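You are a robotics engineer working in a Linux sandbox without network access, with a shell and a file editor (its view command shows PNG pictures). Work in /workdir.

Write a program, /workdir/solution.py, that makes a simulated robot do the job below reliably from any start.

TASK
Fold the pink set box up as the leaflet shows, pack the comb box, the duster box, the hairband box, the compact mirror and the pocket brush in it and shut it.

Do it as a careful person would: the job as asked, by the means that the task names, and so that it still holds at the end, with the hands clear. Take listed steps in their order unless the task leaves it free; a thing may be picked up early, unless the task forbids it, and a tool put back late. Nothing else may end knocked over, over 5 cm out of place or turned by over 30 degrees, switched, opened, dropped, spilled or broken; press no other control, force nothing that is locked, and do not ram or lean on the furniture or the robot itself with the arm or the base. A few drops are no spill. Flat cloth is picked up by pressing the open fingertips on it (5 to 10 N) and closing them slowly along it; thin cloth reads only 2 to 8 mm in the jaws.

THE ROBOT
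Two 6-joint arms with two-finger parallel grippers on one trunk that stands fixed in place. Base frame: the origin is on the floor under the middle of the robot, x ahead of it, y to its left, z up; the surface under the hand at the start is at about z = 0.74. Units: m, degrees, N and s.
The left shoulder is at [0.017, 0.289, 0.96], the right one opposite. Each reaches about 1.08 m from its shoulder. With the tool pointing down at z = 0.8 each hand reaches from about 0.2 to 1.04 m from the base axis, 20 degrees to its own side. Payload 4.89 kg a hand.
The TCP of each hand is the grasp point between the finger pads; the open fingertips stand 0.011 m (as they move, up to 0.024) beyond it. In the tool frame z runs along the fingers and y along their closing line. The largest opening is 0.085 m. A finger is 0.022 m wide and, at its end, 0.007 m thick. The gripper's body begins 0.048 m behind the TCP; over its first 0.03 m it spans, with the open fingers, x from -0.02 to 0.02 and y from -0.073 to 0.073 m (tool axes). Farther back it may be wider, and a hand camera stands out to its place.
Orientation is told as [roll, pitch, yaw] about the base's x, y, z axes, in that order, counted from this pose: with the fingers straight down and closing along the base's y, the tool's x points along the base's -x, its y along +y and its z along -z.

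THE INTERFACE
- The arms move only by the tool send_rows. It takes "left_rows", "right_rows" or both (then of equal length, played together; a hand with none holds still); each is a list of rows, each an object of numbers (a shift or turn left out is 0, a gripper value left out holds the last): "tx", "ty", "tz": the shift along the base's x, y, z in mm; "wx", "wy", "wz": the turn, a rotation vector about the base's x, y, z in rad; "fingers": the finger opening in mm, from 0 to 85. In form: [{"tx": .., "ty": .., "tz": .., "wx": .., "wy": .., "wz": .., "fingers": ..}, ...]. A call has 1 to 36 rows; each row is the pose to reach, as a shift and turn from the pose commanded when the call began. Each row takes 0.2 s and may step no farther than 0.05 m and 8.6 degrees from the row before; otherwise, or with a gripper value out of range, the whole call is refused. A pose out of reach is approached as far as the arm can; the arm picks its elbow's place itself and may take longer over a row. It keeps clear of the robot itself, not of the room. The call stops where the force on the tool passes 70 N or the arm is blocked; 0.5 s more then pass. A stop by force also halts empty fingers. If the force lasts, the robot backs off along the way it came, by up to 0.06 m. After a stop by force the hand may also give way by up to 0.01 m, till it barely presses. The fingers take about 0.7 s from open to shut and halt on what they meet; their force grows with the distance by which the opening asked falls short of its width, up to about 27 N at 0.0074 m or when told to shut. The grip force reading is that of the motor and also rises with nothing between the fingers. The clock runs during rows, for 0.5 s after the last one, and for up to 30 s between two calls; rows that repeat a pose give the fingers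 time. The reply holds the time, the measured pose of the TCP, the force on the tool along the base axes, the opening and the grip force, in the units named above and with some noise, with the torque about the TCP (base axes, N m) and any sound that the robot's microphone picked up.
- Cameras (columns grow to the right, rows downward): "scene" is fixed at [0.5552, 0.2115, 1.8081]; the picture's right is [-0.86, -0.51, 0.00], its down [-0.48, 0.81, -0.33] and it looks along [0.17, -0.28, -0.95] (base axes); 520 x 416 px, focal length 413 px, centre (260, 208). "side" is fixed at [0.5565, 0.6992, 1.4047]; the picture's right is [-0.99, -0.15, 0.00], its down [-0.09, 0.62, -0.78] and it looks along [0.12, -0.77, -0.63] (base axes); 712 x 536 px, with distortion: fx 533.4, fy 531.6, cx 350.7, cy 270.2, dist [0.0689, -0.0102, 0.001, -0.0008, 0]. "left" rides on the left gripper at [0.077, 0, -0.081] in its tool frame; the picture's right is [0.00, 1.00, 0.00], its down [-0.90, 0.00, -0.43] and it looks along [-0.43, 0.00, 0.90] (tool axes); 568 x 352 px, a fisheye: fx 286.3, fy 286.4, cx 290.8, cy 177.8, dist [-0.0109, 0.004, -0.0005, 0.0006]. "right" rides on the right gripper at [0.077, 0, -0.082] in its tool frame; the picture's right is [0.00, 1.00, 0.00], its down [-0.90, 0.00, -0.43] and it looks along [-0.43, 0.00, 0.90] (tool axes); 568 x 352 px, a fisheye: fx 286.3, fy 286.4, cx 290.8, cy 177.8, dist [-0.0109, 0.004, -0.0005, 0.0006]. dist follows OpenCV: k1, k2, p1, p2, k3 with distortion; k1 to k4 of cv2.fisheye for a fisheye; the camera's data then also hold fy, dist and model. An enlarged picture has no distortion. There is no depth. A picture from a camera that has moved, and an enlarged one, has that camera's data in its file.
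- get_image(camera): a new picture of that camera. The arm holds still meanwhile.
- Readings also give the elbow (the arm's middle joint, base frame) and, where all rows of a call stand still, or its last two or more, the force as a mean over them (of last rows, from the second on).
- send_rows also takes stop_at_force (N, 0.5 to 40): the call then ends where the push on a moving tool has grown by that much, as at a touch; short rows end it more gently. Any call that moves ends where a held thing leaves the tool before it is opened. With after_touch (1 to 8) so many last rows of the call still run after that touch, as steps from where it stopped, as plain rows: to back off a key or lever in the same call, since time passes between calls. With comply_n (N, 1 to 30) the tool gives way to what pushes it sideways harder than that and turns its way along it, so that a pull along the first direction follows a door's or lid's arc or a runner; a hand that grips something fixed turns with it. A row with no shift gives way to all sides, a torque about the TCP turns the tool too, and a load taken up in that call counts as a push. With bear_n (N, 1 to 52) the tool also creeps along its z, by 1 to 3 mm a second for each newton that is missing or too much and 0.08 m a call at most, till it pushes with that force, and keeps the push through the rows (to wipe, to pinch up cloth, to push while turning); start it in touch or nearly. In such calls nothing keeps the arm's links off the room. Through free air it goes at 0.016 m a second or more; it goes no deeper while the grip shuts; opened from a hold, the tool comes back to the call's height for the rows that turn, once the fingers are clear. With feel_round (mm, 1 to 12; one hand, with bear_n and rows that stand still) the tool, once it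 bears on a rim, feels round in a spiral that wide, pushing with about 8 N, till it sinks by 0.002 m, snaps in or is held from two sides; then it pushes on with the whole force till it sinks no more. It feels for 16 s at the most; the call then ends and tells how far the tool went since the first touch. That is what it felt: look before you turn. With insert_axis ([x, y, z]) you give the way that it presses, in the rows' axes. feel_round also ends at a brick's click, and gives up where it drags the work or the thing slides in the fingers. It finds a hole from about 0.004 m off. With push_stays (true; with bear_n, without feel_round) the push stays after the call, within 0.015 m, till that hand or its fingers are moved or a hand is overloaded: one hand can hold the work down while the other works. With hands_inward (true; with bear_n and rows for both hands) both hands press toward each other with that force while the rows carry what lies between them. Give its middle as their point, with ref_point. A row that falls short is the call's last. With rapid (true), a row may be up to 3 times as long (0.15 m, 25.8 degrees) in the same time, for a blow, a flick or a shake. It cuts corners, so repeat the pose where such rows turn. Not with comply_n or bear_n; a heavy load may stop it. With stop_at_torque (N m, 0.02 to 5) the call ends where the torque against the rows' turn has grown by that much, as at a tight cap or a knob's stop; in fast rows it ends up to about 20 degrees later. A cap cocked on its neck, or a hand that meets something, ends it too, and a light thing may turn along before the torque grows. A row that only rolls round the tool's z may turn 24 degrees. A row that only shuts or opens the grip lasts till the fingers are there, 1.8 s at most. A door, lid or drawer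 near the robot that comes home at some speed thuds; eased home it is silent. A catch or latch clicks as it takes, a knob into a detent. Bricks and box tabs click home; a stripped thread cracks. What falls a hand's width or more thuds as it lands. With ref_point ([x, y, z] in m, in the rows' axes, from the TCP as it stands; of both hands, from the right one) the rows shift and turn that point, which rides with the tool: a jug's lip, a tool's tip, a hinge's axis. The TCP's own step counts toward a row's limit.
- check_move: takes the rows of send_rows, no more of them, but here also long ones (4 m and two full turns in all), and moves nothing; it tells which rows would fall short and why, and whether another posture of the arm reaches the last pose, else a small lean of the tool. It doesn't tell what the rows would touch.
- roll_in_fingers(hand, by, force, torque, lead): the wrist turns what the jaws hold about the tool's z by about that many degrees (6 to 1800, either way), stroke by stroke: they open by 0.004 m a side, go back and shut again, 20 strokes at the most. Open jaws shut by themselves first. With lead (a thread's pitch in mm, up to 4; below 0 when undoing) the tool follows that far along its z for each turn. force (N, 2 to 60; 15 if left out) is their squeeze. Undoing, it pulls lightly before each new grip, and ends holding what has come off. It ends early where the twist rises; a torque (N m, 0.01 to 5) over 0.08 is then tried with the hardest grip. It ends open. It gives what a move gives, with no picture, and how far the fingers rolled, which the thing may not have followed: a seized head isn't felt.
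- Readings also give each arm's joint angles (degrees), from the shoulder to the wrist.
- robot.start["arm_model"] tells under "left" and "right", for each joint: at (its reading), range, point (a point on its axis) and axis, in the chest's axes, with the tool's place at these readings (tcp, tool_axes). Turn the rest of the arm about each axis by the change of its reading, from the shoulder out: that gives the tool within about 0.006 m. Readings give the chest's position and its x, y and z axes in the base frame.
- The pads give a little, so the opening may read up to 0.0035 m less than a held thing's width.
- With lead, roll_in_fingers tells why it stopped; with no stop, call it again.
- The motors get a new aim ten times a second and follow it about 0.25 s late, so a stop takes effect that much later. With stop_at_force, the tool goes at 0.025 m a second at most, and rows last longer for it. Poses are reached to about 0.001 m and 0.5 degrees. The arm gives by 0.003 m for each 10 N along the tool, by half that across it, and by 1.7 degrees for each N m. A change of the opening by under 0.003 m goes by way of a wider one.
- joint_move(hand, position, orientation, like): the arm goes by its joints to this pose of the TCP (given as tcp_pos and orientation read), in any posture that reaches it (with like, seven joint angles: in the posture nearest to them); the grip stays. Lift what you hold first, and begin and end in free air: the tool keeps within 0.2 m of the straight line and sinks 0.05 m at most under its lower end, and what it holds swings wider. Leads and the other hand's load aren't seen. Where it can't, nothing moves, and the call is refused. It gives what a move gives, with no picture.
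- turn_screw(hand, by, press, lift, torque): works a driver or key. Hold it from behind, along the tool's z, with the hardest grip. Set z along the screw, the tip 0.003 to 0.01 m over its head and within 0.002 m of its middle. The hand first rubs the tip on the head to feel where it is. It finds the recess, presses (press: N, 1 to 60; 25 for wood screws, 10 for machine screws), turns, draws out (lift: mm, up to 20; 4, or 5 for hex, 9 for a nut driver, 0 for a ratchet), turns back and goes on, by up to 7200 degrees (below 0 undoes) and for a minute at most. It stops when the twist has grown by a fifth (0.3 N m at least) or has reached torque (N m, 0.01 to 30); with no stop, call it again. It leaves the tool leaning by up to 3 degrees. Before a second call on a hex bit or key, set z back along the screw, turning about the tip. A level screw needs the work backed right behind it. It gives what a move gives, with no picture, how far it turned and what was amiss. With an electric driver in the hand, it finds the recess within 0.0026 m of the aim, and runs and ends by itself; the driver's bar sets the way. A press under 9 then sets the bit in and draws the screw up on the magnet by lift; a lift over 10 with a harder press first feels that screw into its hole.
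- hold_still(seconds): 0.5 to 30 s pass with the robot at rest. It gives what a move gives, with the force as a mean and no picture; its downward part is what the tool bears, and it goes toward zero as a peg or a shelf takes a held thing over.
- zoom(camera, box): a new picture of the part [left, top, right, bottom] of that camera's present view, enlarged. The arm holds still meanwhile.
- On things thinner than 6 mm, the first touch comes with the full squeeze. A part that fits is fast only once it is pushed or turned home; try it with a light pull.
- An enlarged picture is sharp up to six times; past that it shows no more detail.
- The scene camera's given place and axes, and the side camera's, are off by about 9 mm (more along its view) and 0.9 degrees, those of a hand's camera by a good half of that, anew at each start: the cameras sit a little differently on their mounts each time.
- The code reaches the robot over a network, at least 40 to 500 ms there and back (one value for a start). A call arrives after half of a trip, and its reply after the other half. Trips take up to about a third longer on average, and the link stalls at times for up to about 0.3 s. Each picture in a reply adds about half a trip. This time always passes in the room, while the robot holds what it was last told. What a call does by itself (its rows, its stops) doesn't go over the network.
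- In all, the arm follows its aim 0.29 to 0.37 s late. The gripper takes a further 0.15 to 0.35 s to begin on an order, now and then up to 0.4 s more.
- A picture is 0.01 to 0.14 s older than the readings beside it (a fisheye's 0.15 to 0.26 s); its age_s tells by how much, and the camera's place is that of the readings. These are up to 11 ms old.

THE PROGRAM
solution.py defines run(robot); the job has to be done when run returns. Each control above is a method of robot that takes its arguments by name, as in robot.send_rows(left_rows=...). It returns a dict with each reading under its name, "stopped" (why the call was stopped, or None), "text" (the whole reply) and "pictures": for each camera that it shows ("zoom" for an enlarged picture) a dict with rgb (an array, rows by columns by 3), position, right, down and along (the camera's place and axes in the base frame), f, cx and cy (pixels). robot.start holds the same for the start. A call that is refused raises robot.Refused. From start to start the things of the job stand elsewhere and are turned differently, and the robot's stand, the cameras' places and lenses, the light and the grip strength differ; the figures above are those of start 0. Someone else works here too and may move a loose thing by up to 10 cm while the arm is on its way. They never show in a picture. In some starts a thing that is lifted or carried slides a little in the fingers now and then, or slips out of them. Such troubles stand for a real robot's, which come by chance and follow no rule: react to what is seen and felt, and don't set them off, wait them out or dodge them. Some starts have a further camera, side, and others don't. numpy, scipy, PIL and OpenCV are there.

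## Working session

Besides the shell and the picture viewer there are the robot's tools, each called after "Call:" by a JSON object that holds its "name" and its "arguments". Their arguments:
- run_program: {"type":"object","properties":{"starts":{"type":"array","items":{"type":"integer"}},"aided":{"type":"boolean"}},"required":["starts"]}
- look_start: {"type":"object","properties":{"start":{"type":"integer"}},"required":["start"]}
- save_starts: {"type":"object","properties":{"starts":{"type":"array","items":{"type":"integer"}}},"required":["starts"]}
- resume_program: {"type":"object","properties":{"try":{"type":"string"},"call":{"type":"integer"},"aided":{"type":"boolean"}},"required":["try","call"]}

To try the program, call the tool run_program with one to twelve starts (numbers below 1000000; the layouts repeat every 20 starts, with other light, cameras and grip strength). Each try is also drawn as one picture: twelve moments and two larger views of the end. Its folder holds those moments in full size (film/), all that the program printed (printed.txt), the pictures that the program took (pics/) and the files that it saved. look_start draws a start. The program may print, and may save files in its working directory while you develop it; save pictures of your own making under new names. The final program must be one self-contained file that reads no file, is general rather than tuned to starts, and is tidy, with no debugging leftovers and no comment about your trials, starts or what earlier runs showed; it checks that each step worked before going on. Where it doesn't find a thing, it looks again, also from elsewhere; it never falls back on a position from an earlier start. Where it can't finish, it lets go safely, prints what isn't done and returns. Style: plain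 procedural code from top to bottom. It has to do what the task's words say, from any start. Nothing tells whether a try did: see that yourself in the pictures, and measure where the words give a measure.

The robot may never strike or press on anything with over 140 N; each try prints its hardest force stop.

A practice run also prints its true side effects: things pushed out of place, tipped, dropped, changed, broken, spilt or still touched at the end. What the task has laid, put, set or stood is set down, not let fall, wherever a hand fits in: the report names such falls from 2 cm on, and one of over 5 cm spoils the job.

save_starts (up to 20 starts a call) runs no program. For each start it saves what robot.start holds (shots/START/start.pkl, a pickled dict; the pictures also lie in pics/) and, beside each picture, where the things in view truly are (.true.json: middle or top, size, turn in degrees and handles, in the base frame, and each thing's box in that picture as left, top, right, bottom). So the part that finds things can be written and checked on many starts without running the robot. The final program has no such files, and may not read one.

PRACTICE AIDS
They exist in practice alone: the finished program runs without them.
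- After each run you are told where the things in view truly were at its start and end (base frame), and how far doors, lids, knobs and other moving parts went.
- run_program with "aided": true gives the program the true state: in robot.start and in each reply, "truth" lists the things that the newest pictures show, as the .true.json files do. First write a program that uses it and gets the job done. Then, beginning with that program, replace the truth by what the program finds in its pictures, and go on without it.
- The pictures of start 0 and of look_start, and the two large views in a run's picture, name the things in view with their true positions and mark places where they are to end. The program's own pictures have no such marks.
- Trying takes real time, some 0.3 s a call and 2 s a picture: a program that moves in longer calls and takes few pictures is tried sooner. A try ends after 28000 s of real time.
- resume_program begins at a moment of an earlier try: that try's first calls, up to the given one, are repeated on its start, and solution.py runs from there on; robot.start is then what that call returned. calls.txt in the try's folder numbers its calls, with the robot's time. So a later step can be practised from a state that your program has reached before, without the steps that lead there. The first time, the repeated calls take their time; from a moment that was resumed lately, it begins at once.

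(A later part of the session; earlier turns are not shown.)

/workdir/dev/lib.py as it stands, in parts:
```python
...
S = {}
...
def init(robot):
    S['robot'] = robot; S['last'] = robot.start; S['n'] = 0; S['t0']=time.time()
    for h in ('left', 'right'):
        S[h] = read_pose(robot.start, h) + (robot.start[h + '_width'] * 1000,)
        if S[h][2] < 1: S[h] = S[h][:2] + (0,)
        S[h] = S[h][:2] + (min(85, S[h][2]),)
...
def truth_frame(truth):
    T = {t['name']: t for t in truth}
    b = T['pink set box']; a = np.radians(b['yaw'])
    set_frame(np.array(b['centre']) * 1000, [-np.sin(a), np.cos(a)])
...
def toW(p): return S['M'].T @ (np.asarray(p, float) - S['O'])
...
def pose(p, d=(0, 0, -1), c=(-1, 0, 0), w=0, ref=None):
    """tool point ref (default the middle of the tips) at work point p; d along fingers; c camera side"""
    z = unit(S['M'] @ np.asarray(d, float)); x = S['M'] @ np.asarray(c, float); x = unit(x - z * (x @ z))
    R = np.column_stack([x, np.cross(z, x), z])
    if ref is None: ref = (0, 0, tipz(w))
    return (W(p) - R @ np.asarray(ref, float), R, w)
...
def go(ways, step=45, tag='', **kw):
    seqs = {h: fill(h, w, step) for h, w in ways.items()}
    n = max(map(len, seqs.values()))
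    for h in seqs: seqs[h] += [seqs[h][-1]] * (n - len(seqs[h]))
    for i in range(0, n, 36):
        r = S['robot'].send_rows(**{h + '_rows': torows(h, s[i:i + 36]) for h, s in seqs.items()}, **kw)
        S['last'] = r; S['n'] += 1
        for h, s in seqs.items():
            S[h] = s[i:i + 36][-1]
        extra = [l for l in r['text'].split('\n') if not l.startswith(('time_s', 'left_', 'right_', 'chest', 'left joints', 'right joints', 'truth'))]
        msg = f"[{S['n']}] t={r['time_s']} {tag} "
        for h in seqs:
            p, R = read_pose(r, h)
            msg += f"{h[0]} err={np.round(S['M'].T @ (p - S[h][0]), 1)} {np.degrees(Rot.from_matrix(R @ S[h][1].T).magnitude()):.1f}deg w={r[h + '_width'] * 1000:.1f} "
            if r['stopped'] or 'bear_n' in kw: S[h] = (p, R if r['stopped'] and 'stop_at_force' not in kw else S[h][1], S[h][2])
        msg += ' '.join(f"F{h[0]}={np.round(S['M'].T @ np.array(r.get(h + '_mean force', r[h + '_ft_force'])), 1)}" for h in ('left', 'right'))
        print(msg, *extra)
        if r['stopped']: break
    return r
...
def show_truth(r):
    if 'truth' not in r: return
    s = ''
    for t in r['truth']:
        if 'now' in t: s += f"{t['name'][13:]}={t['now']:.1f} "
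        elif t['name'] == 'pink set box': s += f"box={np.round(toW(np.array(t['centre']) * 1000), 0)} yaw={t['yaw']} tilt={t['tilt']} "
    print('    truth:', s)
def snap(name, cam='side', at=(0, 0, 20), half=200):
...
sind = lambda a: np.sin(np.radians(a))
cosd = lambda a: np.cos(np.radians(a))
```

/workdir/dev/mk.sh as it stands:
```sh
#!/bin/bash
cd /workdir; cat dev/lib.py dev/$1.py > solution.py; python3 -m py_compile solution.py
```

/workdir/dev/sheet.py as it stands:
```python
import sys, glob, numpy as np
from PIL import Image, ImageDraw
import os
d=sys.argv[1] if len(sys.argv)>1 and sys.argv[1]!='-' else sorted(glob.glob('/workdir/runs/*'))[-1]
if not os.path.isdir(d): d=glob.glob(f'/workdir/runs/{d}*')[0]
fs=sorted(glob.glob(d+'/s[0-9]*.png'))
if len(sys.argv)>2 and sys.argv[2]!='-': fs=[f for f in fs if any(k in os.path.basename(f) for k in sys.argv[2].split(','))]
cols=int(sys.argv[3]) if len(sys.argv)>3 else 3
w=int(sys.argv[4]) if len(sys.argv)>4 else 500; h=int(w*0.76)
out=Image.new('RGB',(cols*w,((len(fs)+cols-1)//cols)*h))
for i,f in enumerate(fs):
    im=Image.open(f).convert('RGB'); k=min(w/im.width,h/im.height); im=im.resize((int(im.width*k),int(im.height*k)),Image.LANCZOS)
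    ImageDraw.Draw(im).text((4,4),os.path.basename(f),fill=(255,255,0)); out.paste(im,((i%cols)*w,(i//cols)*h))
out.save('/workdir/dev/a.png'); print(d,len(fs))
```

Call:
{"name": "run_program", "arguments": {"starts": [12], "aided": true}}

```text
start 12: the program ran to its end; ended at 42 s after 26 calls; force stops 0; side effects: travel box is still touched; picture: runs/004_start12/film.png
truly, at the start (base frame, m): pink set box middle [0.742, 0.052, 0.741], turned 167.0 degrees; comb box middle [0.876, -0.542, 0.748], turned -168.0 degrees; pink set box inside top [0.742, 0.051, 0.742], turned 167.0 degrees; duster box middle [0.914, -0.385, 0.753], turned -134.0 degrees; hairband box middle [0.78, -0.394, 0.751], turned -1.0 degrees; compact mirror middle [0.623, 0.284, 0.748], turned 164.0 degrees; pocket brush middle [0.761, 0.41, 0.752], turned 176.0 degrees; pink set box right front ear middle [0.639, 0.191, 0.741], turned to -0.0 degrees (shut 90.0, open 0.0); pink set box right side middle [0.613, 0.082, 0.741], turned to 0.0 degrees (shut 90.0, open 0.0); pink set box lid flap middle [0.669, -0.26, 0.741], turned to 0.0 degrees (shut 90.0, open 0.0); pink set box right back ear middle [0.589, -0.025, 0.741], turned to 0.0 degrees (shut 90.0, open 0.0); pink set box front wall middle [0.767, 0.16, 0.741], turned to -0.0 degrees (shut 90.0, open 0.0); pink set box wall top middle [0.774, 0.188, 0.741], turned to -0.0 degrees (shut 90.0, open 0.0); pink set box lid middle [0.693, -0.16, 0.741], turned to 0.0 degrees (shut 90.0, open 0.0); pink set box inner wall middle [0.78, 0.215, 0.741], turned to -0.0 degrees (shut 90.0, open 0.0); pink set box left lid wing middle [0.812, -0.191, 0.741], turned to 0.0 degrees (shut 90.0, open 0.0)
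truly, at the end (base frame, m): pink set box middle [0.743, 0.053, 0.741], turned 167.0 degrees; comb box middle [0.876, -0.542, 0.748], turned -168.0 degrees; pink set box inside top [0.742, 0.052, 0.742], turned 167.0 degrees; duster box middle [0.914, -0.385, 0.753], turned -134.0 degrees; hairband box middle [0.78, -0.394, 0.751], turned -1.0 degrees; compact mirror middle [0.623, 0.284, 0.748], turned 164.0 degrees; pocket brush middle [0.761, 0.41, 0.752], turned 176.0 degrees; pink set box back wall middle [0.717, -0.055, 0.741], turned to 0.1 degrees (shut 90.0, open 0.0); pink set box right side middle [0.614, 0.083, 0.741], turned to 0.1 degrees (shut 90.0, open 0.0); pink set box right front ear middle [0.64, 0.192, 0.741], turned to -0.0 degrees (shut 90.0, open 0.0); pink set box left back ear middle [0.846, -0.084, 0.741], turned to 0.1 degrees (shut 90.0, open 0.0); pink set box left side middle [0.871, 0.023, 0.741], turned to 0.1 degrees (shut 90.0, open 0.0); pink set box lid middle [0.693, -0.159, 0.741], turned to -0.1 degrees (shut 90.0, open 0.0); pink set box right back ear middle [0.589, -0.024, 0.741], turned to 0.1 degrees (shut 90.0, open 0.0); pink set box front wall middle [0.768, 0.161, 0.741], turned to -0.0 degrees (shut 90.0, open 0.0); pink set box left lid wing middle [0.812, -0.191, 0.741], turned to 0.0 degrees (shut 90.0, open 0.0)
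truly, parts that move: pink set box right front ear turns from 90 (shut) to 0 (open) degrees: -0 at the start, -0 to -0 on the way, -0 at the end; pink set box right side turns from 90 (shut) to 0 (open) degrees: 0 at the start, 0 to 0.1 on the way, 0.1 at the end; pink set box lid flap turns from 90 (shut) to 0 (open) degrees: 0 at the start, 0 to 0 on the way, 0 at the end; pink set box right back ear turns from 90 (shut) to 0 (open) degrees: 0 at the start, 0 to 0.1 on the way, 0.1 at the end; pink set box front wall turns from 90 (shut) to 0 (open) degrees: -0 at the start, -0 to -0 on the way, -0 at the end; pink set box wall top turns from 90 (shut) to 0 (open) degrees: -0 at the start, -0 to -0 on the way, -0 at the end; pink set box lid turns from 90 (shut) to 0 (open) degrees: 0 at the start, -0.1 to 0 on the way, -0.1 at the end; pink set box inner wall turns from 90 (shut) to 0 (open) degrees: -0 at the start, -0 to -0 on the way, -0 at the end
 by as much as was asked; the commanded pose now lies on the row's line, as far along as the tool got
[-176.07619178  -39.40132851   23.8       ]
[10] t=18.2 push l err=[-0.6 -0.4  0.1] 0.3deg w=0.3 Fl=[-3.6 -0.4  1.2] Fr=[-3.   4.9 13.2]
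[11] t=20.2 lift20 l err=[ 0.3 -1.3 -0. ] 0.2deg w=0.3 Fl=[-0.2  0.2  0.1] Fr=[-1.7  5.4 14.3]
[12] snap a
    truth: box=[ 1. -1.  1.] yaw=167.0 tilt=0 back wall=0.1 right side=0.1 right front ear=-0.0 left back ear=0.1 left side=0.1 right back ear=0.1 lid=-0.1 front wall=-0.0 left lid wing=0.0 
[13] t=23.5 lift90 l err=[ 0.7  0.2 -0.4] 0.2deg w=0.3 Fl=[ 0.2  0.2 -0.1] Fr=[-1.4  6.1 14.6]
[14] snap b
    truth: box=[ 1. -1.  1.] yaw=167.0 tilt=0 back wall=0.1 right side=0.1 right front ear=-0.0 left back ear=0.1 left side=0.1 front wall=-0.0 lid=-0.1 right back ear=0.1 wall top=-0.0 
[15] t=25.1 back l err=[-0.9  0.7  1. ] 0.4deg w=0.3 Fl=[ 0.1 -0.1 -0.9] Fr=[-0.2  4.3 14.4]
[16] snap c
    truth: box=[ 1. -1.  1.] yaw=167.0 tilt=0 back wall=0.1 right side=0.1 right front ear=-0.0 left back ear=0.1 left side=0.1 lid=-0.1 right back ear=0.1 front wall=-0.0 left lid wing=0.0 
[17] t=28.2 lift120 l err=[0.8 0.2 0.1] 0.2deg w=0.3 Fl=[0.2 0.3 0.2] Fr=[-0.8  4.8 14.8]
[18] snap d
    truth: box=[ 1. -1.  1.] yaw=167.0 tilt=0 back wall=0.1 right side=0.1 right front ear=-0.0 left back ear=0.1 left side=0.1 front wall=-0.0 wall top=-0.0 lid=-0.1 right back ear=0.1 
[19] t=30.1 back l err=[ 1.1 -0.8 -0.4] 0.3deg w=0.3 Fl=[ 0.6 -0.2 -0.4] Fr=[ 0.5  3.7 14. ]
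[20] snap e
    truth: box=[ 1. -1.  1.] yaw=167.0 tilt=0 back wall=0.1 right side=0.1 right front ear=-0.0 left back ear=0.1 left side=0.1 lid=-0.1 right back ear=0.1 front wall=-0.0 left lid wing=0.0 
[21] t=33.8 lift145 l err=[ 1.2 -0.7  0.2] 0.2deg w=0.3 Fl=[ 0.1 -0.1 -0.1] Fr=[-0.3  3.3 14.5]
[22] snap d
    truth: box=[ 1. -1.  1.] yaw=167.0 tilt=0 back wall=0.1 right side=0.1 right front ear=-0.0 front wall=-0.0 left back ear=0.1 left side=0.1 wall top=-0.0 inner wall=-0.0 lid=-0.1 
[23] t=35.7 back l err=[ 0.  -0.7  0.9] 0.3deg w=0.3 Fl=[0.1 0.1 0.3] Fr=[ 0.   4.6 14.9]
[24] snap e
    truth: box=[ 1. -1.  1.] yaw=167.0 tilt=0 back wall=0.1 right side=0.1 right front ear=-0.0 left back ear=0.1 left side=0.1 lid=-0.1 right back ear=0.1 front wall=-0.0 left lid wing=0.0 
[26] snap f
    truth: box=[ 1. -1.  1.] yaw=167.0 tilt=0 back wall=0.1 right side=0.1 right front ear=-0.0 left back ear=0.1 left side=0.1 lid=-0.1 right back ear=0.1 front wall=-0.0 left lid wing=0.0
```

```bash
cd /workdir; cat runs/004*/printed.txt | cut -c1-400; python3 dev/sheet.py
```

```text
[1] t=3.3  l err=[ 0.2 -0.5 -1. ] 0.2deg w=0.1 Fl=[ 0.5  0.5 -0.3] Fr=[-0.4  0.1  1.1]
[2] snap gx
    truth: box=[0. 0. 1.] yaw=167.0 tilt=0 right front ear=-0.0 right side=0.0 front wall=-0.0 wall top=-0.0 inner wall=-0.0 right back ear=0.0 back wall=-0.0 left front ear=-0.0 left side=0.0 
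[3] t=6.5  l err=[0.  0.1 0.1] 0.1deg w=0.1 Fl=[-0.  -0.1  0.4] Fr=[-0.2  0.3  0.1]
[4] snap gy0
    truth: box=[0. 0. 1.] yaw=167.0 tilt=0 right front ear=-0.0 right side=0.0 front wall=-0.0 wall top=-0.0 inner wall=-0.0 right back ear=0.0 back wall=-0.0 left front ear=-0.0 left side=0.0 
[5] t=8.3  l err=[ 0.   0.3 -0.1] 0.1deg w=40.1 Fl=[0.2 0.  0. ] Fr=[ 0.2 -0.   0.2]
[6] snap gy40
    truth: box=[0. 0. 1.] yaw=167.0 tilt=0 right front ear=-0.0 right side=0.0 front wall=-0.0 wall top=-0.0 inner wall=-0.0 right back ear=0.0 back wall=-0.0 left front ear=-0.0 left side=0.0 
[7] t=12.7  l err=[-1.2  0.1  0.4] 0.2deg w=0.3 r err=[-0.4  0.4  0.1] 0.2deg w=0.2 Fl=[-0.2  0.1  0.6] Fr=[ 0.3 -0.4 -0.1]
[8] t=14.6 hold r err=[ 0.5 -2.8 -4.7] 0.4deg w=0.2 Fl=[ 0.1 -0.1 -0.1] Fr=[-2.4  4.6 10.6]
[9] t=16.3 touch l err=[-1.1  0.6  4.8] 0.2deg w=0.3 Fl=[ 0.4 -0.1  0.3] Fr=[-2.8  5.3 13.7] stopped in row 4 (left hand): the force on the tool changed by as much as was asked; the commanded pose now lies on the row's line, as far along as the tool got
[-176.07619178  -39.40132851   23.8       ]
[10] t=18.2 push l err=[-0.6 -0.4  0.1] 0.3deg w=0.3 Fl=[-3.6 -0.4  1.2] Fr=[-3.   4.9 13.2]
[11] t=20.2 lift20 l err=[ 0.3 -1.3 -0. ] 0.2deg w=0.3 Fl=[-0.2  0.2  0.1] Fr=[-1.7  5.4 14.3]
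[12] snap a
    truth: box=[ 1. -1.  1.] yaw=167.0 tilt=0 back wall=0.1 right side=0.1 right front ear=-0.0 left back ear=0.1 left side=0.1 right back ear=0.1 lid=-0.1 front wall=-0.0 left lid wing=0.0 
[13] t=23.5 lift90 l err=[ 0.7  0.2 -0.4] 0.2deg w=0.3 Fl=[ 0.2  0.2 -0.1] Fr=[-1.4  6.1 14.6]
[14] snap b
    truth: box=[ 1. -1.  1.] yaw=167.0 tilt=0 back wall=0.1 right side=0.1 right front ear=-0.0 left back ear=0.1 left side=0.1 front wall=-0.0 lid=-0.1 right back ear=0.1 wall top=-0.0 
[15] t=25.1 back l err=[-0.9  0.7  1. ] 0.4deg w=0.3 Fl=[ 0.1 -0.1 -0.9] Fr=[-0.2  4.3 14.4]
[16] snap c
    truth: box=[ 1. -1.  1.] yaw=167.0 tilt=0 back wall=0.1 right side=0.1 right front ear=-0.0 left back ear=0.1 left side=0.1 lid=-0.1 right back ear=0.1 front wall=-0.0 left lid wing=0.0 
[17] t=28.2 lift120 l err=[0.8 0.2 0.1] 0.2deg w=0.3 Fl=[0.2 0.3 0.2] Fr=[-0.8  4.8 14.8]
[18] snap d
    truth: box=[ 1. -1.  1.] yaw=167.0 tilt=0 back wall=0.1 right side=0.1 right front ear=-0.0 left back ear=0.1 left side=0.1 front wall=-0.0 wall top=-0.0 lid=-0.1 right back ear=0.1 
[19] t=30.1 back l err=[ 1.1 -0.8 -0.4] 0.3deg w=0.3 Fl=[ 0.6 -0.2 -0.4] Fr=[ 0.5  3.7 14. ]
[20] snap e
    truth: box=[ 1. -1.  1.] yaw=167.0 tilt=0 back wall=0.1 right side=0.1 right front ear=-0.0 left back ear=0.1 left side=0.1 lid=-0.1 right back ear=0.1 front wall=-0.0 left lid wing=0.0 
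[21] t=33.8 lift145 l err=[ 1.2 -0.7  0.2] 0.2deg w=0.3 Fl=[ 0.1 -0.1 -0.1] Fr=[-0.3  3.3 14.5]
[22] snap d
    truth: box=[ 1. -1.  1.] yaw=167.0 tilt=0 back wall=0.1 right side=0.1 right front ear=-0.0 front wall=-0.0 left back ear=0.1 left side=0.1 wall top=-0.0 inner wall=-0.0 lid=-0.1 
[23] t=35.7 back l err=[ 0.  -0.7  0.9] 0.3deg w=0.3 Fl=[0.1 0.1 0.3] Fr=[ 0.   4.6 14.9]
[24] snap e
    truth: box=[ 1. -1.  1.] yaw=167.0 tilt=0 back wall=0.1 right side=0.1 right front ear=-0.0 left back ear=0.1 left side=0.1 lid=-0.1 right back ear=0.1 front wall=-0.0 left lid wing=0.0 
[26] snap f
    truth: box=[ 1. -1.  1.] yaw=167.0 tilt=0 back wall=0.1 right side=0.1 right front ear=-0.0 left back ear=0.1 left side=0.1 lid=-0.1 right back ear=0.1 front wall=-0.0 left lid wing=0.0 
/workdir/runs/004_start12 11
```

View /workdir/dev/a.png

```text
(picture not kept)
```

```bash
cd /workdir; python3 - <<'E'
import json, numpy as np, cv2
from PIL import Image, ImageDraw
import glob
d='runs/004_start12/'
print(sorted(glob.glob(d+'pics/*zoom.json'))[:3])
fs=sorted(glob.glob(d+'pics/*zoom.json'))[:3]
a=np.radians(167.0); Y=np.array([-np.sin(a),np.cos(a),0]); X=np.array([Y[1],-Y[0],0]); X=X if X[0]>0 else -X
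O=np.array([742,52,740.])
outs=[]
for f in fs:
    cam=json.load(open(f)); im=np.array(Image.open(f[:-4]+'png').convert('RGB'))
    s=3
    ys=np.arange(-240,-30,1/s); xs=np.arange(-190,-10,1/s)
    P=(O+ys[:,None,None]*Y+xs[None,:,None]*X+[0,0,200])/1000
    dd=P-np.array(cam['position'])
    u=cam['cx']+cam['f']*(dd@cam['right'])/(dd@cam['along']); v=cam['cy']+cam['f']*(dd@cam['down'])/(dd@cam['along'])
    o=cv2.remap(im,u.astype('f4'),v.astype('f4'),cv2.INTER_CUBIC)
    o[::60,::4]=(0,255,255); o[::4,::60]=(0,255,255)
    outs.append(o)
Image.fromarray(np.hstack(outs)).save('dev/a.png')
E
```

```text
['runs/004_start12/pics/002_zoom.json', 'runs/004_start12/pics/005_zoom.json', 'runs/004_start12/pics/007_zoom.json']
```

View /workdir/dev/a.png

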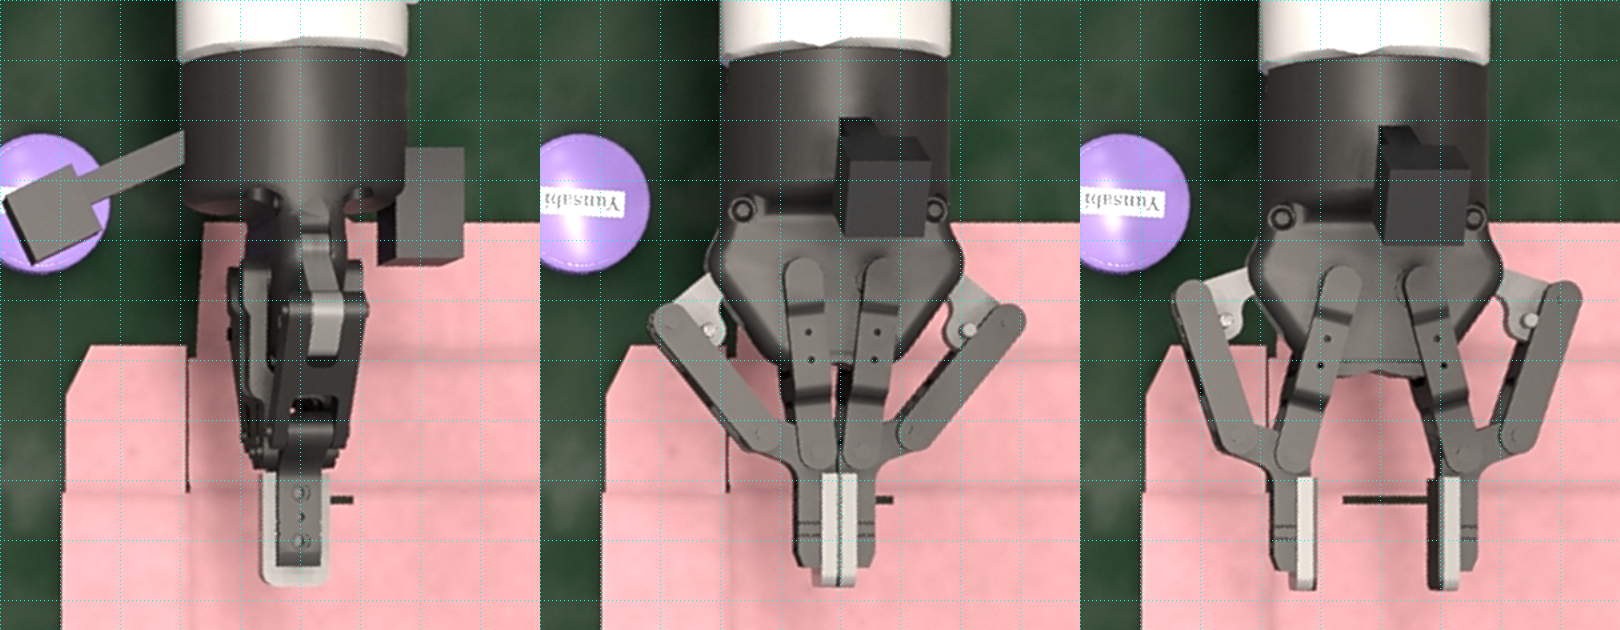

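```bash
cd /workdir; python3 - <<'E'
s=open('dev/lib.py').read()
s=s.replace("S = {}\n","S = {}\nLOG = open('log.txt', 'w')\ndef print(*a):\n    LOG.write(' '.join(map(str, a)) + '\\n'); LOG.flush()\n",1)
s=s.replace("""msg = f"[{S['n']}] t={r['time_s']} {tag} \"""","""msg = f"[{S['n']}] t={r['time_s']} rt={time.time() - S['t0']:.0f} {tag} \"""")
s=s.replace("print(msg, *extra)","print(msg, *[e[:70] for e in extra])")
s=s.replace("""if 'now' in t: s += f"{t['name'][13:]}={t['now']:.1f} \"""","""if 'now' in t:
            if abs(t['now']) > 0.6: s += f"{t['name'][13:]}={t['now']:.1f} \"""")
open('dev/lib.py','w').write(s)
E
cat > dev/e2.py <<'E'
def run(robot):
    init(robot); truth_frame(robot.start['truth'])
    F, B = S['F'], S['B']
    dB = (0, -0.25, -1); c = (0, -1, 0)
    go({F: [pose((-175, -40, 100), c=c), pose((-175, -40, 8), c=c)], B: [pose((30, 55, 100), d=dB, c=(0, 1, 0)), pose((30, 55, 8), d=dB, c=(0, 1, 0))]})
    go({B: [S[B]] * 6}, bear_n=25, push_stays=True, tag='hold')
    go({F: [pose((-175, -40, -5), c=c)]}, stop_at_force=3, step=4, tag='touch')
    print(toW(S[F][0]))
    L = 52.4
    def at(th, r, dz=0): return pose((-(106 + r * cosd(th) + 6.5), -40, r * sind(th) + dz), c=c)
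    go({F: [at(0, L + 4, -0.2)] + [at(0, L + 2, -0.2)] * 3}, tag='near')
    for k in (0, -1, -2, -3):
        go({F: [at(0, L + k, -0.2)] * 3}, tag=f'push{k}')
    for t in (1, 2, 4, 8):
        go({F: [at(t, L - 3, -0.2)] * 3}, tag=f'lift{t}')
    go({F: [at(t, L - 2.5, -0.2) for t in (11, 14, 20, 20, 20)]}, tag='lift20')
    snap('a', 'scene', (-100, 0, 20), 150)
E
dev/mk.sh e2
```

```text
(no output)
```

Call:
{"name": "run_program", "arguments": {"starts": [12], "aided": true}}

```text
start 12: the program ran to its end; ended at 22 s after 14 calls; force stops 0; side effects: travel box is still touched; picture: runs/005_start12/film.png
truly, at the start (base frame, m): pink set box middle [0.742, 0.052, 0.741], turned 167.0 degrees; comb box middle [0.876, -0.542, 0.748], turned -168.0 degrees; pink set box inside top [0.742, 0.051, 0.742], turned 167.0 degrees; duster box middle [0.914, -0.385, 0.753], turned -134.0 degrees; hairband box middle [0.78, -0.394, 0.751], turned -1.0 degrees; compact mirror middle [0.623, 0.284, 0.748], turned 164.0 degrees; pocket brush middle [0.761, 0.41, 0.752], turned 176.0 degrees; pink set box right front ear middle [0.639, 0.191, 0.741], turned to -0.0 degrees (shut 90.0, open 0.0); pink set box right side middle [0.613, 0.082, 0.741], turned to 0.0 degrees (shut 90.0, open 0.0); pink set box lid flap middle [0.669, -0.26, 0.741], turned to 0.0 degrees (shut 90.0, open 0.0); pink set box right back ear middle [0.589, -0.025, 0.741], turned to 0.0 degrees (shut 90.0, open 0.0); pink set box front wall middle [0.767, 0.16, 0.741], turned to -0.0 degrees (shut 90.0, open 0.0); pink set box wall top middle [0.774, 0.188, 0.741], turned to -0.0 degrees (shut 90.0, open 0.0); pink set box lid middle [0.693, -0.16, 0.741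], turned to 0.0 degrees (shut 90.0, open 0.0); pink set box inner wall middle [0.78, 0.215, 0.741], turned to -0.0 degrees (shut 90.0, open 0.0); pink set box left lid wing middle [0.812, -0.191, 0.741], turned to 0.0 degrees (shut 90.0, open 0.0)
truly, at the end (base frame, m): pink set box middle [0.743, 0.053, 0.741], turned 167.0 degrees; comb box middle [0.876, -0.542, 0.748], turned -168.0 degrees; pink set box inside top [0.743, 0.052, 0.742], turned 167.0 degrees; duster box middle [0.914, -0.385, 0.753], turned -134.0 degrees; hairband box middle [0.78, -0.394, 0.751], turned -1.0 degrees; compact mirror middle [0.623, 0.284, 0.748], turned 164.0 degrees; pocket brush middle [0.761, 0.41, 0.752], turned 176.0 degrees; pink set box right side middle [0.614, 0.083, 0.741], turned to 0.1 degrees (shut 90.0, open 0.0); pink set box back wall middle [0.718, -0.055, 0.741], turned to 0.2 degrees (shut 90.0, open 0.0); pink set box right front ear middle [0.64, 0.192, 0.741], turned to -0.0 degrees (shut 90.0, open 0.0); pink set box left back ear middle [0.846, -0.084, 0.741], turned to 0.1 degrees (shut 90.0, open 0.0); pink set box left side middle [0.872, 0.023, 0.741], turned to 0.1 degrees (shut 90.0, open 0.0); pink set box right back ear middle [0.59, -0.024, 0.741], turned to 0.1 degrees (shut 90.0, open 0.0); pink set box lid middle [0.693, -0.159, 0.741], turned to -0.1 degrees (shut 90.0, open 0.0); pink set box front wall middle [0.768, 0.161, 0.741], turned to -0.0 degrees (shut 90.0, open 0.0); pink set box left lid wing middle [0.812, -0.191, 0.741], turned to 0.0 degrees (shut 90.0, open 0.0)
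truly, parts that move: pink set box right front ear turns from 90 (shut) to 0 (open) degrees: -0 at the start, -0 to -0 on the way, -0 at the end; pink set box right side turns from 90 (shut) to 0 (open) degrees: 0 at the start, 0 to 6 on the way, 0.1 at the end; pink set box lid flap turns from 90 (shut) to 0 (open) degrees: 0 at the start, 0 to 0 on the way, 0 at the end; pink set box right back ear turns from 90 (shut) to 0 (open) degrees: 0 at the start, 0 to 0.1 on the way, 0.1 at the end; pink set box front wall turns from 90 (shut) to 0 (open) degrees: -0 at the start, -0 to -0 on the way, -0 at the end; pink set box wall top turns from 90 (shut) to 0 (open) degrees: -0 at the start, -0 to -0 on the way, -0 at the end; pink set box lid turns from 90 (shut) to 0 (open) degrees: 0 at the start, -0.1 to 0 on the way, -0.1 at the end; pink set box inner wall turns from 90 (shut) to 0 (open) degrees: -0 at the start, -0 to -0 on the way, -0 at the end
```

```bash
cd /workdir; cat runs/005*/log.txt | cut -c1-300
```

```text
[1] t=3.9 rt=7  l err=[-0.3 -0.8 -1.2] 0.4deg w=0.1 r err=[-0.2  0.6 -0.6] 0.3deg w=0.1 Fl=[ 0.6  0.4 -0.4] Fr=[ 0.5  0.9 -0.2]
[2] t=5.8 rt=13 hold r err=[ 0.9 -1.2 -4.3] 0.6deg w=0.1 Fl=[-0.1  0.1  0. ] Fr=[-5.2  7.1 16.8]
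[3] t=7.4 rt=19 touch l err=[-1.1 -0.   5.1] 0.2deg w=0.1 Fl=[0.6 0.3 0. ] Fr=[-6.3  8.9 22.2] stopped in row 4 (left hand): the force on the tool changed by as much
[-176.11372541  -40.00844566   24.1       ]
[4] t=9.0 rt=23 near l err=[ 1.  -0.2  0.2] 0.2deg w=0.1 Fl=[-0.7 -0.2  1. ] Fr=[-4.6  8.2 22.4]
[5] t=10.3 rt=27 push0 l err=[ 0.4 -0.1  0. ] 0.2deg w=0.1 Fl=[-0.9 -0.3  1.5] Fr=[-3.7  8.1 22.1]
[6] t=11.6 rt=32 push-1 l err=[ 0.  -0.4  0. ] 0.2deg w=0.1 Fl=[-1.5  0.5  1.9] Fr=[-4.1  8.1 23.4]
[7] t=13.0 rt=36 push-2 l err=[-0.5 -0.5  0. ] 0.3deg w=0.1 Fl=[-2.3  0.8  1.5] Fr=[-4.   8.2 23.8]
[8] t=14.3 rt=41 push-3 l err=[-1.1 -0.6  0. ] 0.4deg w=0.1 Fl=[-5.7 -0.6  2.6] Fr=[-3.7  8.3 23.7]
[9] t=15.6 rt=44 lift1 l err=[-0.8 -0.7 -0.8] 0.4deg w=0.1 Fl=[-5.6 -0.3  0.4] Fr=[-3.9  7.9 23.5]
[10] t=17.0 rt=48 lift2 l err=[-0.5 -0.5 -0.8] 0.4deg w=0.1 Fl=[-5.  -2.9 -0.2] Fr=[-3.4  7.8 23.6]
[11] t=18.3 rt=52 lift4 l err=[-0.8 -0.5 -0.6] 0.4deg w=0.1 Fl=[-4.9 -2.6 -0.3] Fr=[-3.5  7.6 23.6]
[12] t=19.6 rt=56 lift8 l err=[-0.6 -0.5 -1.4] 0.4deg w=0.1 Fl=[-4.9 -0.6 -0.2] Fr=[-3.1  7.1 23.4]
[13] t=21.4 rt=61 lift20 l err=[1.2 0.4 0. ] 0.2deg w=0.1 Fl=[-0.6 -0.1  0. ] Fr=[-3.1  7.1 23.7]
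[14] snap a
    truth: box=[ 1. -1.  1.] yaw=167.0 tilt=0 
```

```bash
cd /workdir; cat >> dev/lib.py <<'E'
def angle(r, name):
    for t in r['truth']:
        if t['name'] == 'pink set box ' + name: return t['now']
E
cat > dev/e3.py <<'E'
def run(robot):
    init(robot); truth_frame(robot.start['truth'])
    F, B = S['F'], S['B']
    variant = S['O'][0] > 700
    dB = (0, -0.2, -1); c = (0, -1, 0)
    go({F: [pose((-175, -40, 100), c=c), pose((-175, -40, 3), c=c)], B: [pose((10, 65, 100), d=dB, c=(0, 1, 0)), pose((10, 65, 6), d=dB, c=(0, 1, 0))]})
    go({B: [S[B]] * 6}, bear_n=25, push_stays=True, tag='hold')
    L = 52.0
    def at(th, r, dz=0): return pose((-(106 + r * cosd(th) + 6.5), -40, r * sind(th) + dz), c=c)
    for attempt in range(3):
        go({F: [at(0, L + 8, 10), at(0, L + 8, -0.5), at(0, L + 4, -0.5), at(0, L + 1, -0.5)]}, tag='near')
        if variant:
            k = (4.5, 6, 8)[attempt]
            go({F: [at(0, L - k, -0.5)] * 3}, tag='push')
            go({F: [at(t, L - k, -0.5) for t in (3, 6, 10, 15, 20, 25, 25, 25)]}, tag='lift25')
        else:
            try:
                go({F: [S[F]] * 6}, bear_n=(5, 8, 3)[attempt], insert_axis=list(map(float, S['M'][:, 0])), tag='bear')
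            except robot.Refused as e:
                print('refused', e); variant = True; continue
            r0 = -toW(S[F][0])[0] - 112.5
            print('r0', r0)
            go({F: [at(t, r0, -0.5) for t in (3, 6, 10, 15, 20, 25, 25, 25)]}, bear_n=(5, 8, 3)[attempt], insert_axis=list(map(float, S['M'][:, 0])), tag='lift25')
        r = snap('a', B)
        if (angle(r, 'right side') or 0) > 5: break
    else: return
    go({F: [at(t, L - 5) for t in (32, 39, 46, 53, 60)] + [at(70, L - 7), at(80, L - 9)] + [at(90, L - 10)] * 4}, tag='lift90')
    snap('b', B)
    go({F: [at(30, 75)]}, tag='back')
    snap('c', B)
    for end in (120, 145):
        go({F: [at(t, L - 10) for t in list(range(60, end, 10)) + [end] * 4]}, tag=f'lift{end}')
        snap('d', B)
        go({F: [at(100, L - 10), at(70, L - 10), at(30, 75)]}, tag='back')
        snap('e', B)
    robot.hold_still(seconds=5); S['n'] += 1
    snap('f', B)
E
dev/mk.sh e3
```

```text
(no output)
```

Call:
{"name": "run_program", "arguments": {"starts": [12,11], "aided": true}}

```text
start 12: the program ran to its end; ended at 38 s after 24 calls; force stops 0; side effects: travel box is still touched; picture: runs/006_start12/film.png
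truly, at the start (base frame, m): pink set box middle [0.742, 0.052, 0.741], turned 167.0 degrees; comb box middle [0.876, -0.542, 0.748], turned -168.0 degrees; pink set box inside top [0.742, 0.051, 0.742], turned 167.0 degrees; duster box middle [0.914, -0.385, 0.753], turned -134.0 degrees; hairband box middle [0.78, -0.394, 0.751], turned -1.0 degrees; compact mirror middle [0.623, 0.284, 0.748], turned 164.0 degrees; pocket brush middle [0.761, 0.41, 0.752], turned 176.0 degrees; pink set box right front ear middle [0.639, 0.191, 0.741], turned to -0.0 degrees (shut 90.0, open 0.0); pink set box right side middle [0.613, 0.082, 0.741], turned to 0.0 degrees (shut 90.0, open 0.0); pink set box lid flap middle [0.669, -0.26, 0.741], turned to 0.0 degrees (shut 90.0, open 0.0); pink set box right back ear middle [0.589, -0.025, 0.741], turned to 0.0 degrees (shut 90.0, open 0.0); pink set box front wall middle [0.767, 0.16, 0.741], turned to -0.0 degrees (shut 90.0, open 0.0); pink set box wall top middle [0.774, 0.188, 0.741], turned to -0.0 degrees (shut 90.0, open 0.0); pink set box lid middle [0.693, -0.16, 0.741], turned to 0.0 degrees (shut 90.0, open 0.0); pink set box inner wall middle [0.78, 0.215, 0.741], turned to -0.0 degrees (shut 90.0, open 0.0); pink set box left lid wing middle [0.812, -0.191, 0.741], turned to 0.0 degrees (shut 90.0, open 0.0)
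truly, at the end (base frame, m): pink set box middle [0.745, 0.054, 0.741], turned 167.0 degrees; comb box middle [0.876, -0.542, 0.748], turned -168.0 degrees; pink set box inside top [0.744, 0.052, 0.742], turned 167.0 degrees; duster box middle [0.914, -0.385, 0.753], turned -134.0 degrees; hairband box middle [0.78, -0.394, 0.751], turned -1.0 degrees; compact mirror middle [0.623, 0.284, 0.748], turned 164.0 degrees; pocket brush middle [0.761, 0.41, 0.752], turned 176.0 degrees; pink set box back wall middle [0.719, -0.054, 0.741], turned to 0.3 degrees (shut 90.0, open 0.0); pink set box right side middle [0.634, 0.08, 0.766], turned to 74.1 degrees (shut 90.0, open 0.0); pink set box right front ear middle [0.66, 0.188, 0.766], turned to -0.5 degrees (shut 90.0, open 0.0); pink set box right back ear middle [0.609, -0.027, 0.766], turned to -0.5 degrees (shut 90.0, open 0.0); pink set box left back ear middle [0.847, -0.084, 0.741], turned to 0.2 degrees (shut 90.0, open 0.0); pink set box left side middle [0.873, 0.023, 0.741], turned to 0.1 degrees (shut 90.0, open 0.0); pink set box lid middle [0.694, -0.158, 0.741], turned to -0.3 degrees (shut 90.0, open 0.0); pink set box front wall middle [0.77, 0.161, 0.741], turned to -0.0 degrees (shut 90.0, open 0.0); pink set box left lid wing middle [0.813, -0.19, 0.741], turned to 0.0 degrees (shut 90.0, open 0.0)
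truly, parts that move: pink set box right front ear turns from 90 (shut) to 0 (open) degrees: -0 at the start, -6.8 to -0 on the way, -0.5 at the end; pink set box right side turns from 90 (shut) to 0 (open) degrees: 0 at the start, 0 to 141.2 on the way, 74.1 at the end; pink set box lid flap turns from 90 (shut) to 0 (open) degrees: 0 at the start, 0 to 0 on the way, 0 at the end; pink set box right back ear turns from 90 (shut) to 0 (open) degrees: 0 at the start, -6.8 to 0.1 on the way, -0.5 at the end; pink set box front wall turns from 90 (shut) to 0 (open) degrees: -0 at the start, -0 to -0 on the way, -0 at the end; pink set box wall top turns from 90 (shut) to 0 (open) degrees: -0 at the start, -0 to -0 on the way, -0 at the end; pink set box lid turns from 90 (shut) to 0 (open) degrees: 0 at the start, -0.3 to 0 on the way, -0.3 at the end; pink set box inner wall turns from 90 (shut) to 0 (open) degrees: -0 at the start, -0 to -0 on the way, -0 at the end

start 11: the program ran to its end; ended at 26 s after 14 calls; force stops 0; side effects: travel box is still touched; picture: runs/006_start11/film.png
truly, at the start (base frame, m): pink set box middle [0.679, 0.159, 0.741], turned 162.0 degrees; comb box middle [0.719, -0.364, 0.748], turned 169.0 degrees; pink set box inside top [0.679, 0.158, 0.742], turned 162.0 degrees; duster box middle [0.506, -0.296, 0.753], turned 103.0 degrees; hairband box middle [0.805, -0.23, 0.751], turned -42.0 degrees; compact mirror middle [0.568, 0.443, 0.748], turned 58.0 degrees; pocket brush middle [0.7, 0.472, 0.752], turned -32.0 degrees; pink set box inner wall middle [0.732, 0.318, 0.741], turned to -0.0 degrees (shut 90.0, open 0.0); pink set box wall top middle [0.723, 0.291, 0.741], turned to -0.0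 degrees (shut 90.0, open 0.0); pink set box right front ear middle [0.59, 0.307, 0.741], turned to -0.0 degrees (shut 90.0, open 0.0); pink set box lid flap middle [0.578, -0.145, 0.741], turned to 0.0 degrees (shut 90.0, open 0.0); pink set box front wall middle [0.714, 0.264, 0.741], turned to -0.0 degrees (shut 90.0, open 0.0); pink set box lid middle [0.61, -0.047, 0.741], turned to 0.0 degrees (shut 90.0, open 0.0); pink set box right lid wing middle [0.492, -0.012, 0.741], turned to 0.0 degrees (shut 90.0, open 0.0); pink set box left front ear middle [0.84, 0.223, 0.741], turned to -0.0 degrees (shut 90.0, open 0.0); pink set box left lid wing middle [0.726, -0.09, 0.741], turned to 0.0 degrees (shut 90.0, open 0.0)
truly, at the end (base frame, m): pink set box middle [0.68, 0.16, 0.741], turned 161.0 degrees; comb box middle [0.719, -0.364, 0.748], turned 169.0 degrees; pink set box inside top [0.68, 0.159, 0.742], turned 161.0 degrees; duster box middle [0.506, -0.296, 0.753], turned 103.0 degrees; hairband box middle [0.805, -0.23, 0.751], turned -42.0 degrees; compact mirror middle [0.568, 0.443, 0.748], turned 58.0 degrees; pocket brush middle [0.7, 0.472, 0.752], turned -32.0 degrees; pink set box back wall middle [0.645, 0.055, 0.741], turned to 0.2 degrees (shut 90.0, open 0.0); pink set box right side middle [0.555, 0.202, 0.743], turned to 3.5 degrees (shut 90.0, open 0.0); pink set box right front ear middle [0.591, 0.308, 0.743], turned to -0.0 degrees (shut 90.0, open 0.0); pink set box left back ear middle [0.77, 0.014, 0.741], turned to 0.2 degrees (shut 90.0, open 0.0); pink set box left side middle [0.806, 0.118, 0.741], turned to 0.1 degrees (shut 90.0, open 0.0); pink set box lid middle [0.611, -0.046, 0.741], turned to -0.2 degrees (shut 90.0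, open 0.0); pink set box right back ear middle [0.521, 0.098, 0.742], turned to 0.1 degrees (shut 90.0, open 0.0); pink set box front wall middle [0.716, 0.265, 0.741], turned to -0.0 degrees (shut 90.0, open 0.0); pink set box left lid wing middle [0.726, -0.089, 0.741], turned to 0.0 degrees (shut 90.0, open 0.0)
truly, parts that move: pink set box inner wall turns from 90 (shut) to 0 (open) degrees: -0 at the start, -0 to -0 on the way, -0 at the end; pink set box wall top turns from 90 (shut) to 0 (open) degrees: -0 at the start, -0 to -0 on the way, -0 at the end; pink set box right front ear turns from 90 (shut) to 0 (open) degrees: -0 at the start, -0 to -0 on the way, -0 at the end; pink set box lid flap turns from 90 (shut) to 0 (open) degrees: 0 at the start, 0 to 0 on the way, 0 at the end; pink set box front wall turns from 90 (shut) to 0 (open) degrees: -0 at the start, -0 to -0 on the way, -0 at the end; pink set box lid turns from 90 (shut) to 0 (open) degrees: 0 at the start, -0.2 to 0 on the way, -0.2 at the end; pink set box right lid wing turns from 90 (shut) to 0 (open) degrees: 0 at the start, 0 to 0 on the way, 0 at the end; pink set box left front ear turns from 90 (shut) to 0 (open) degrees: -0 at the start, -0 to -0 on the way, -0 at the end
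```

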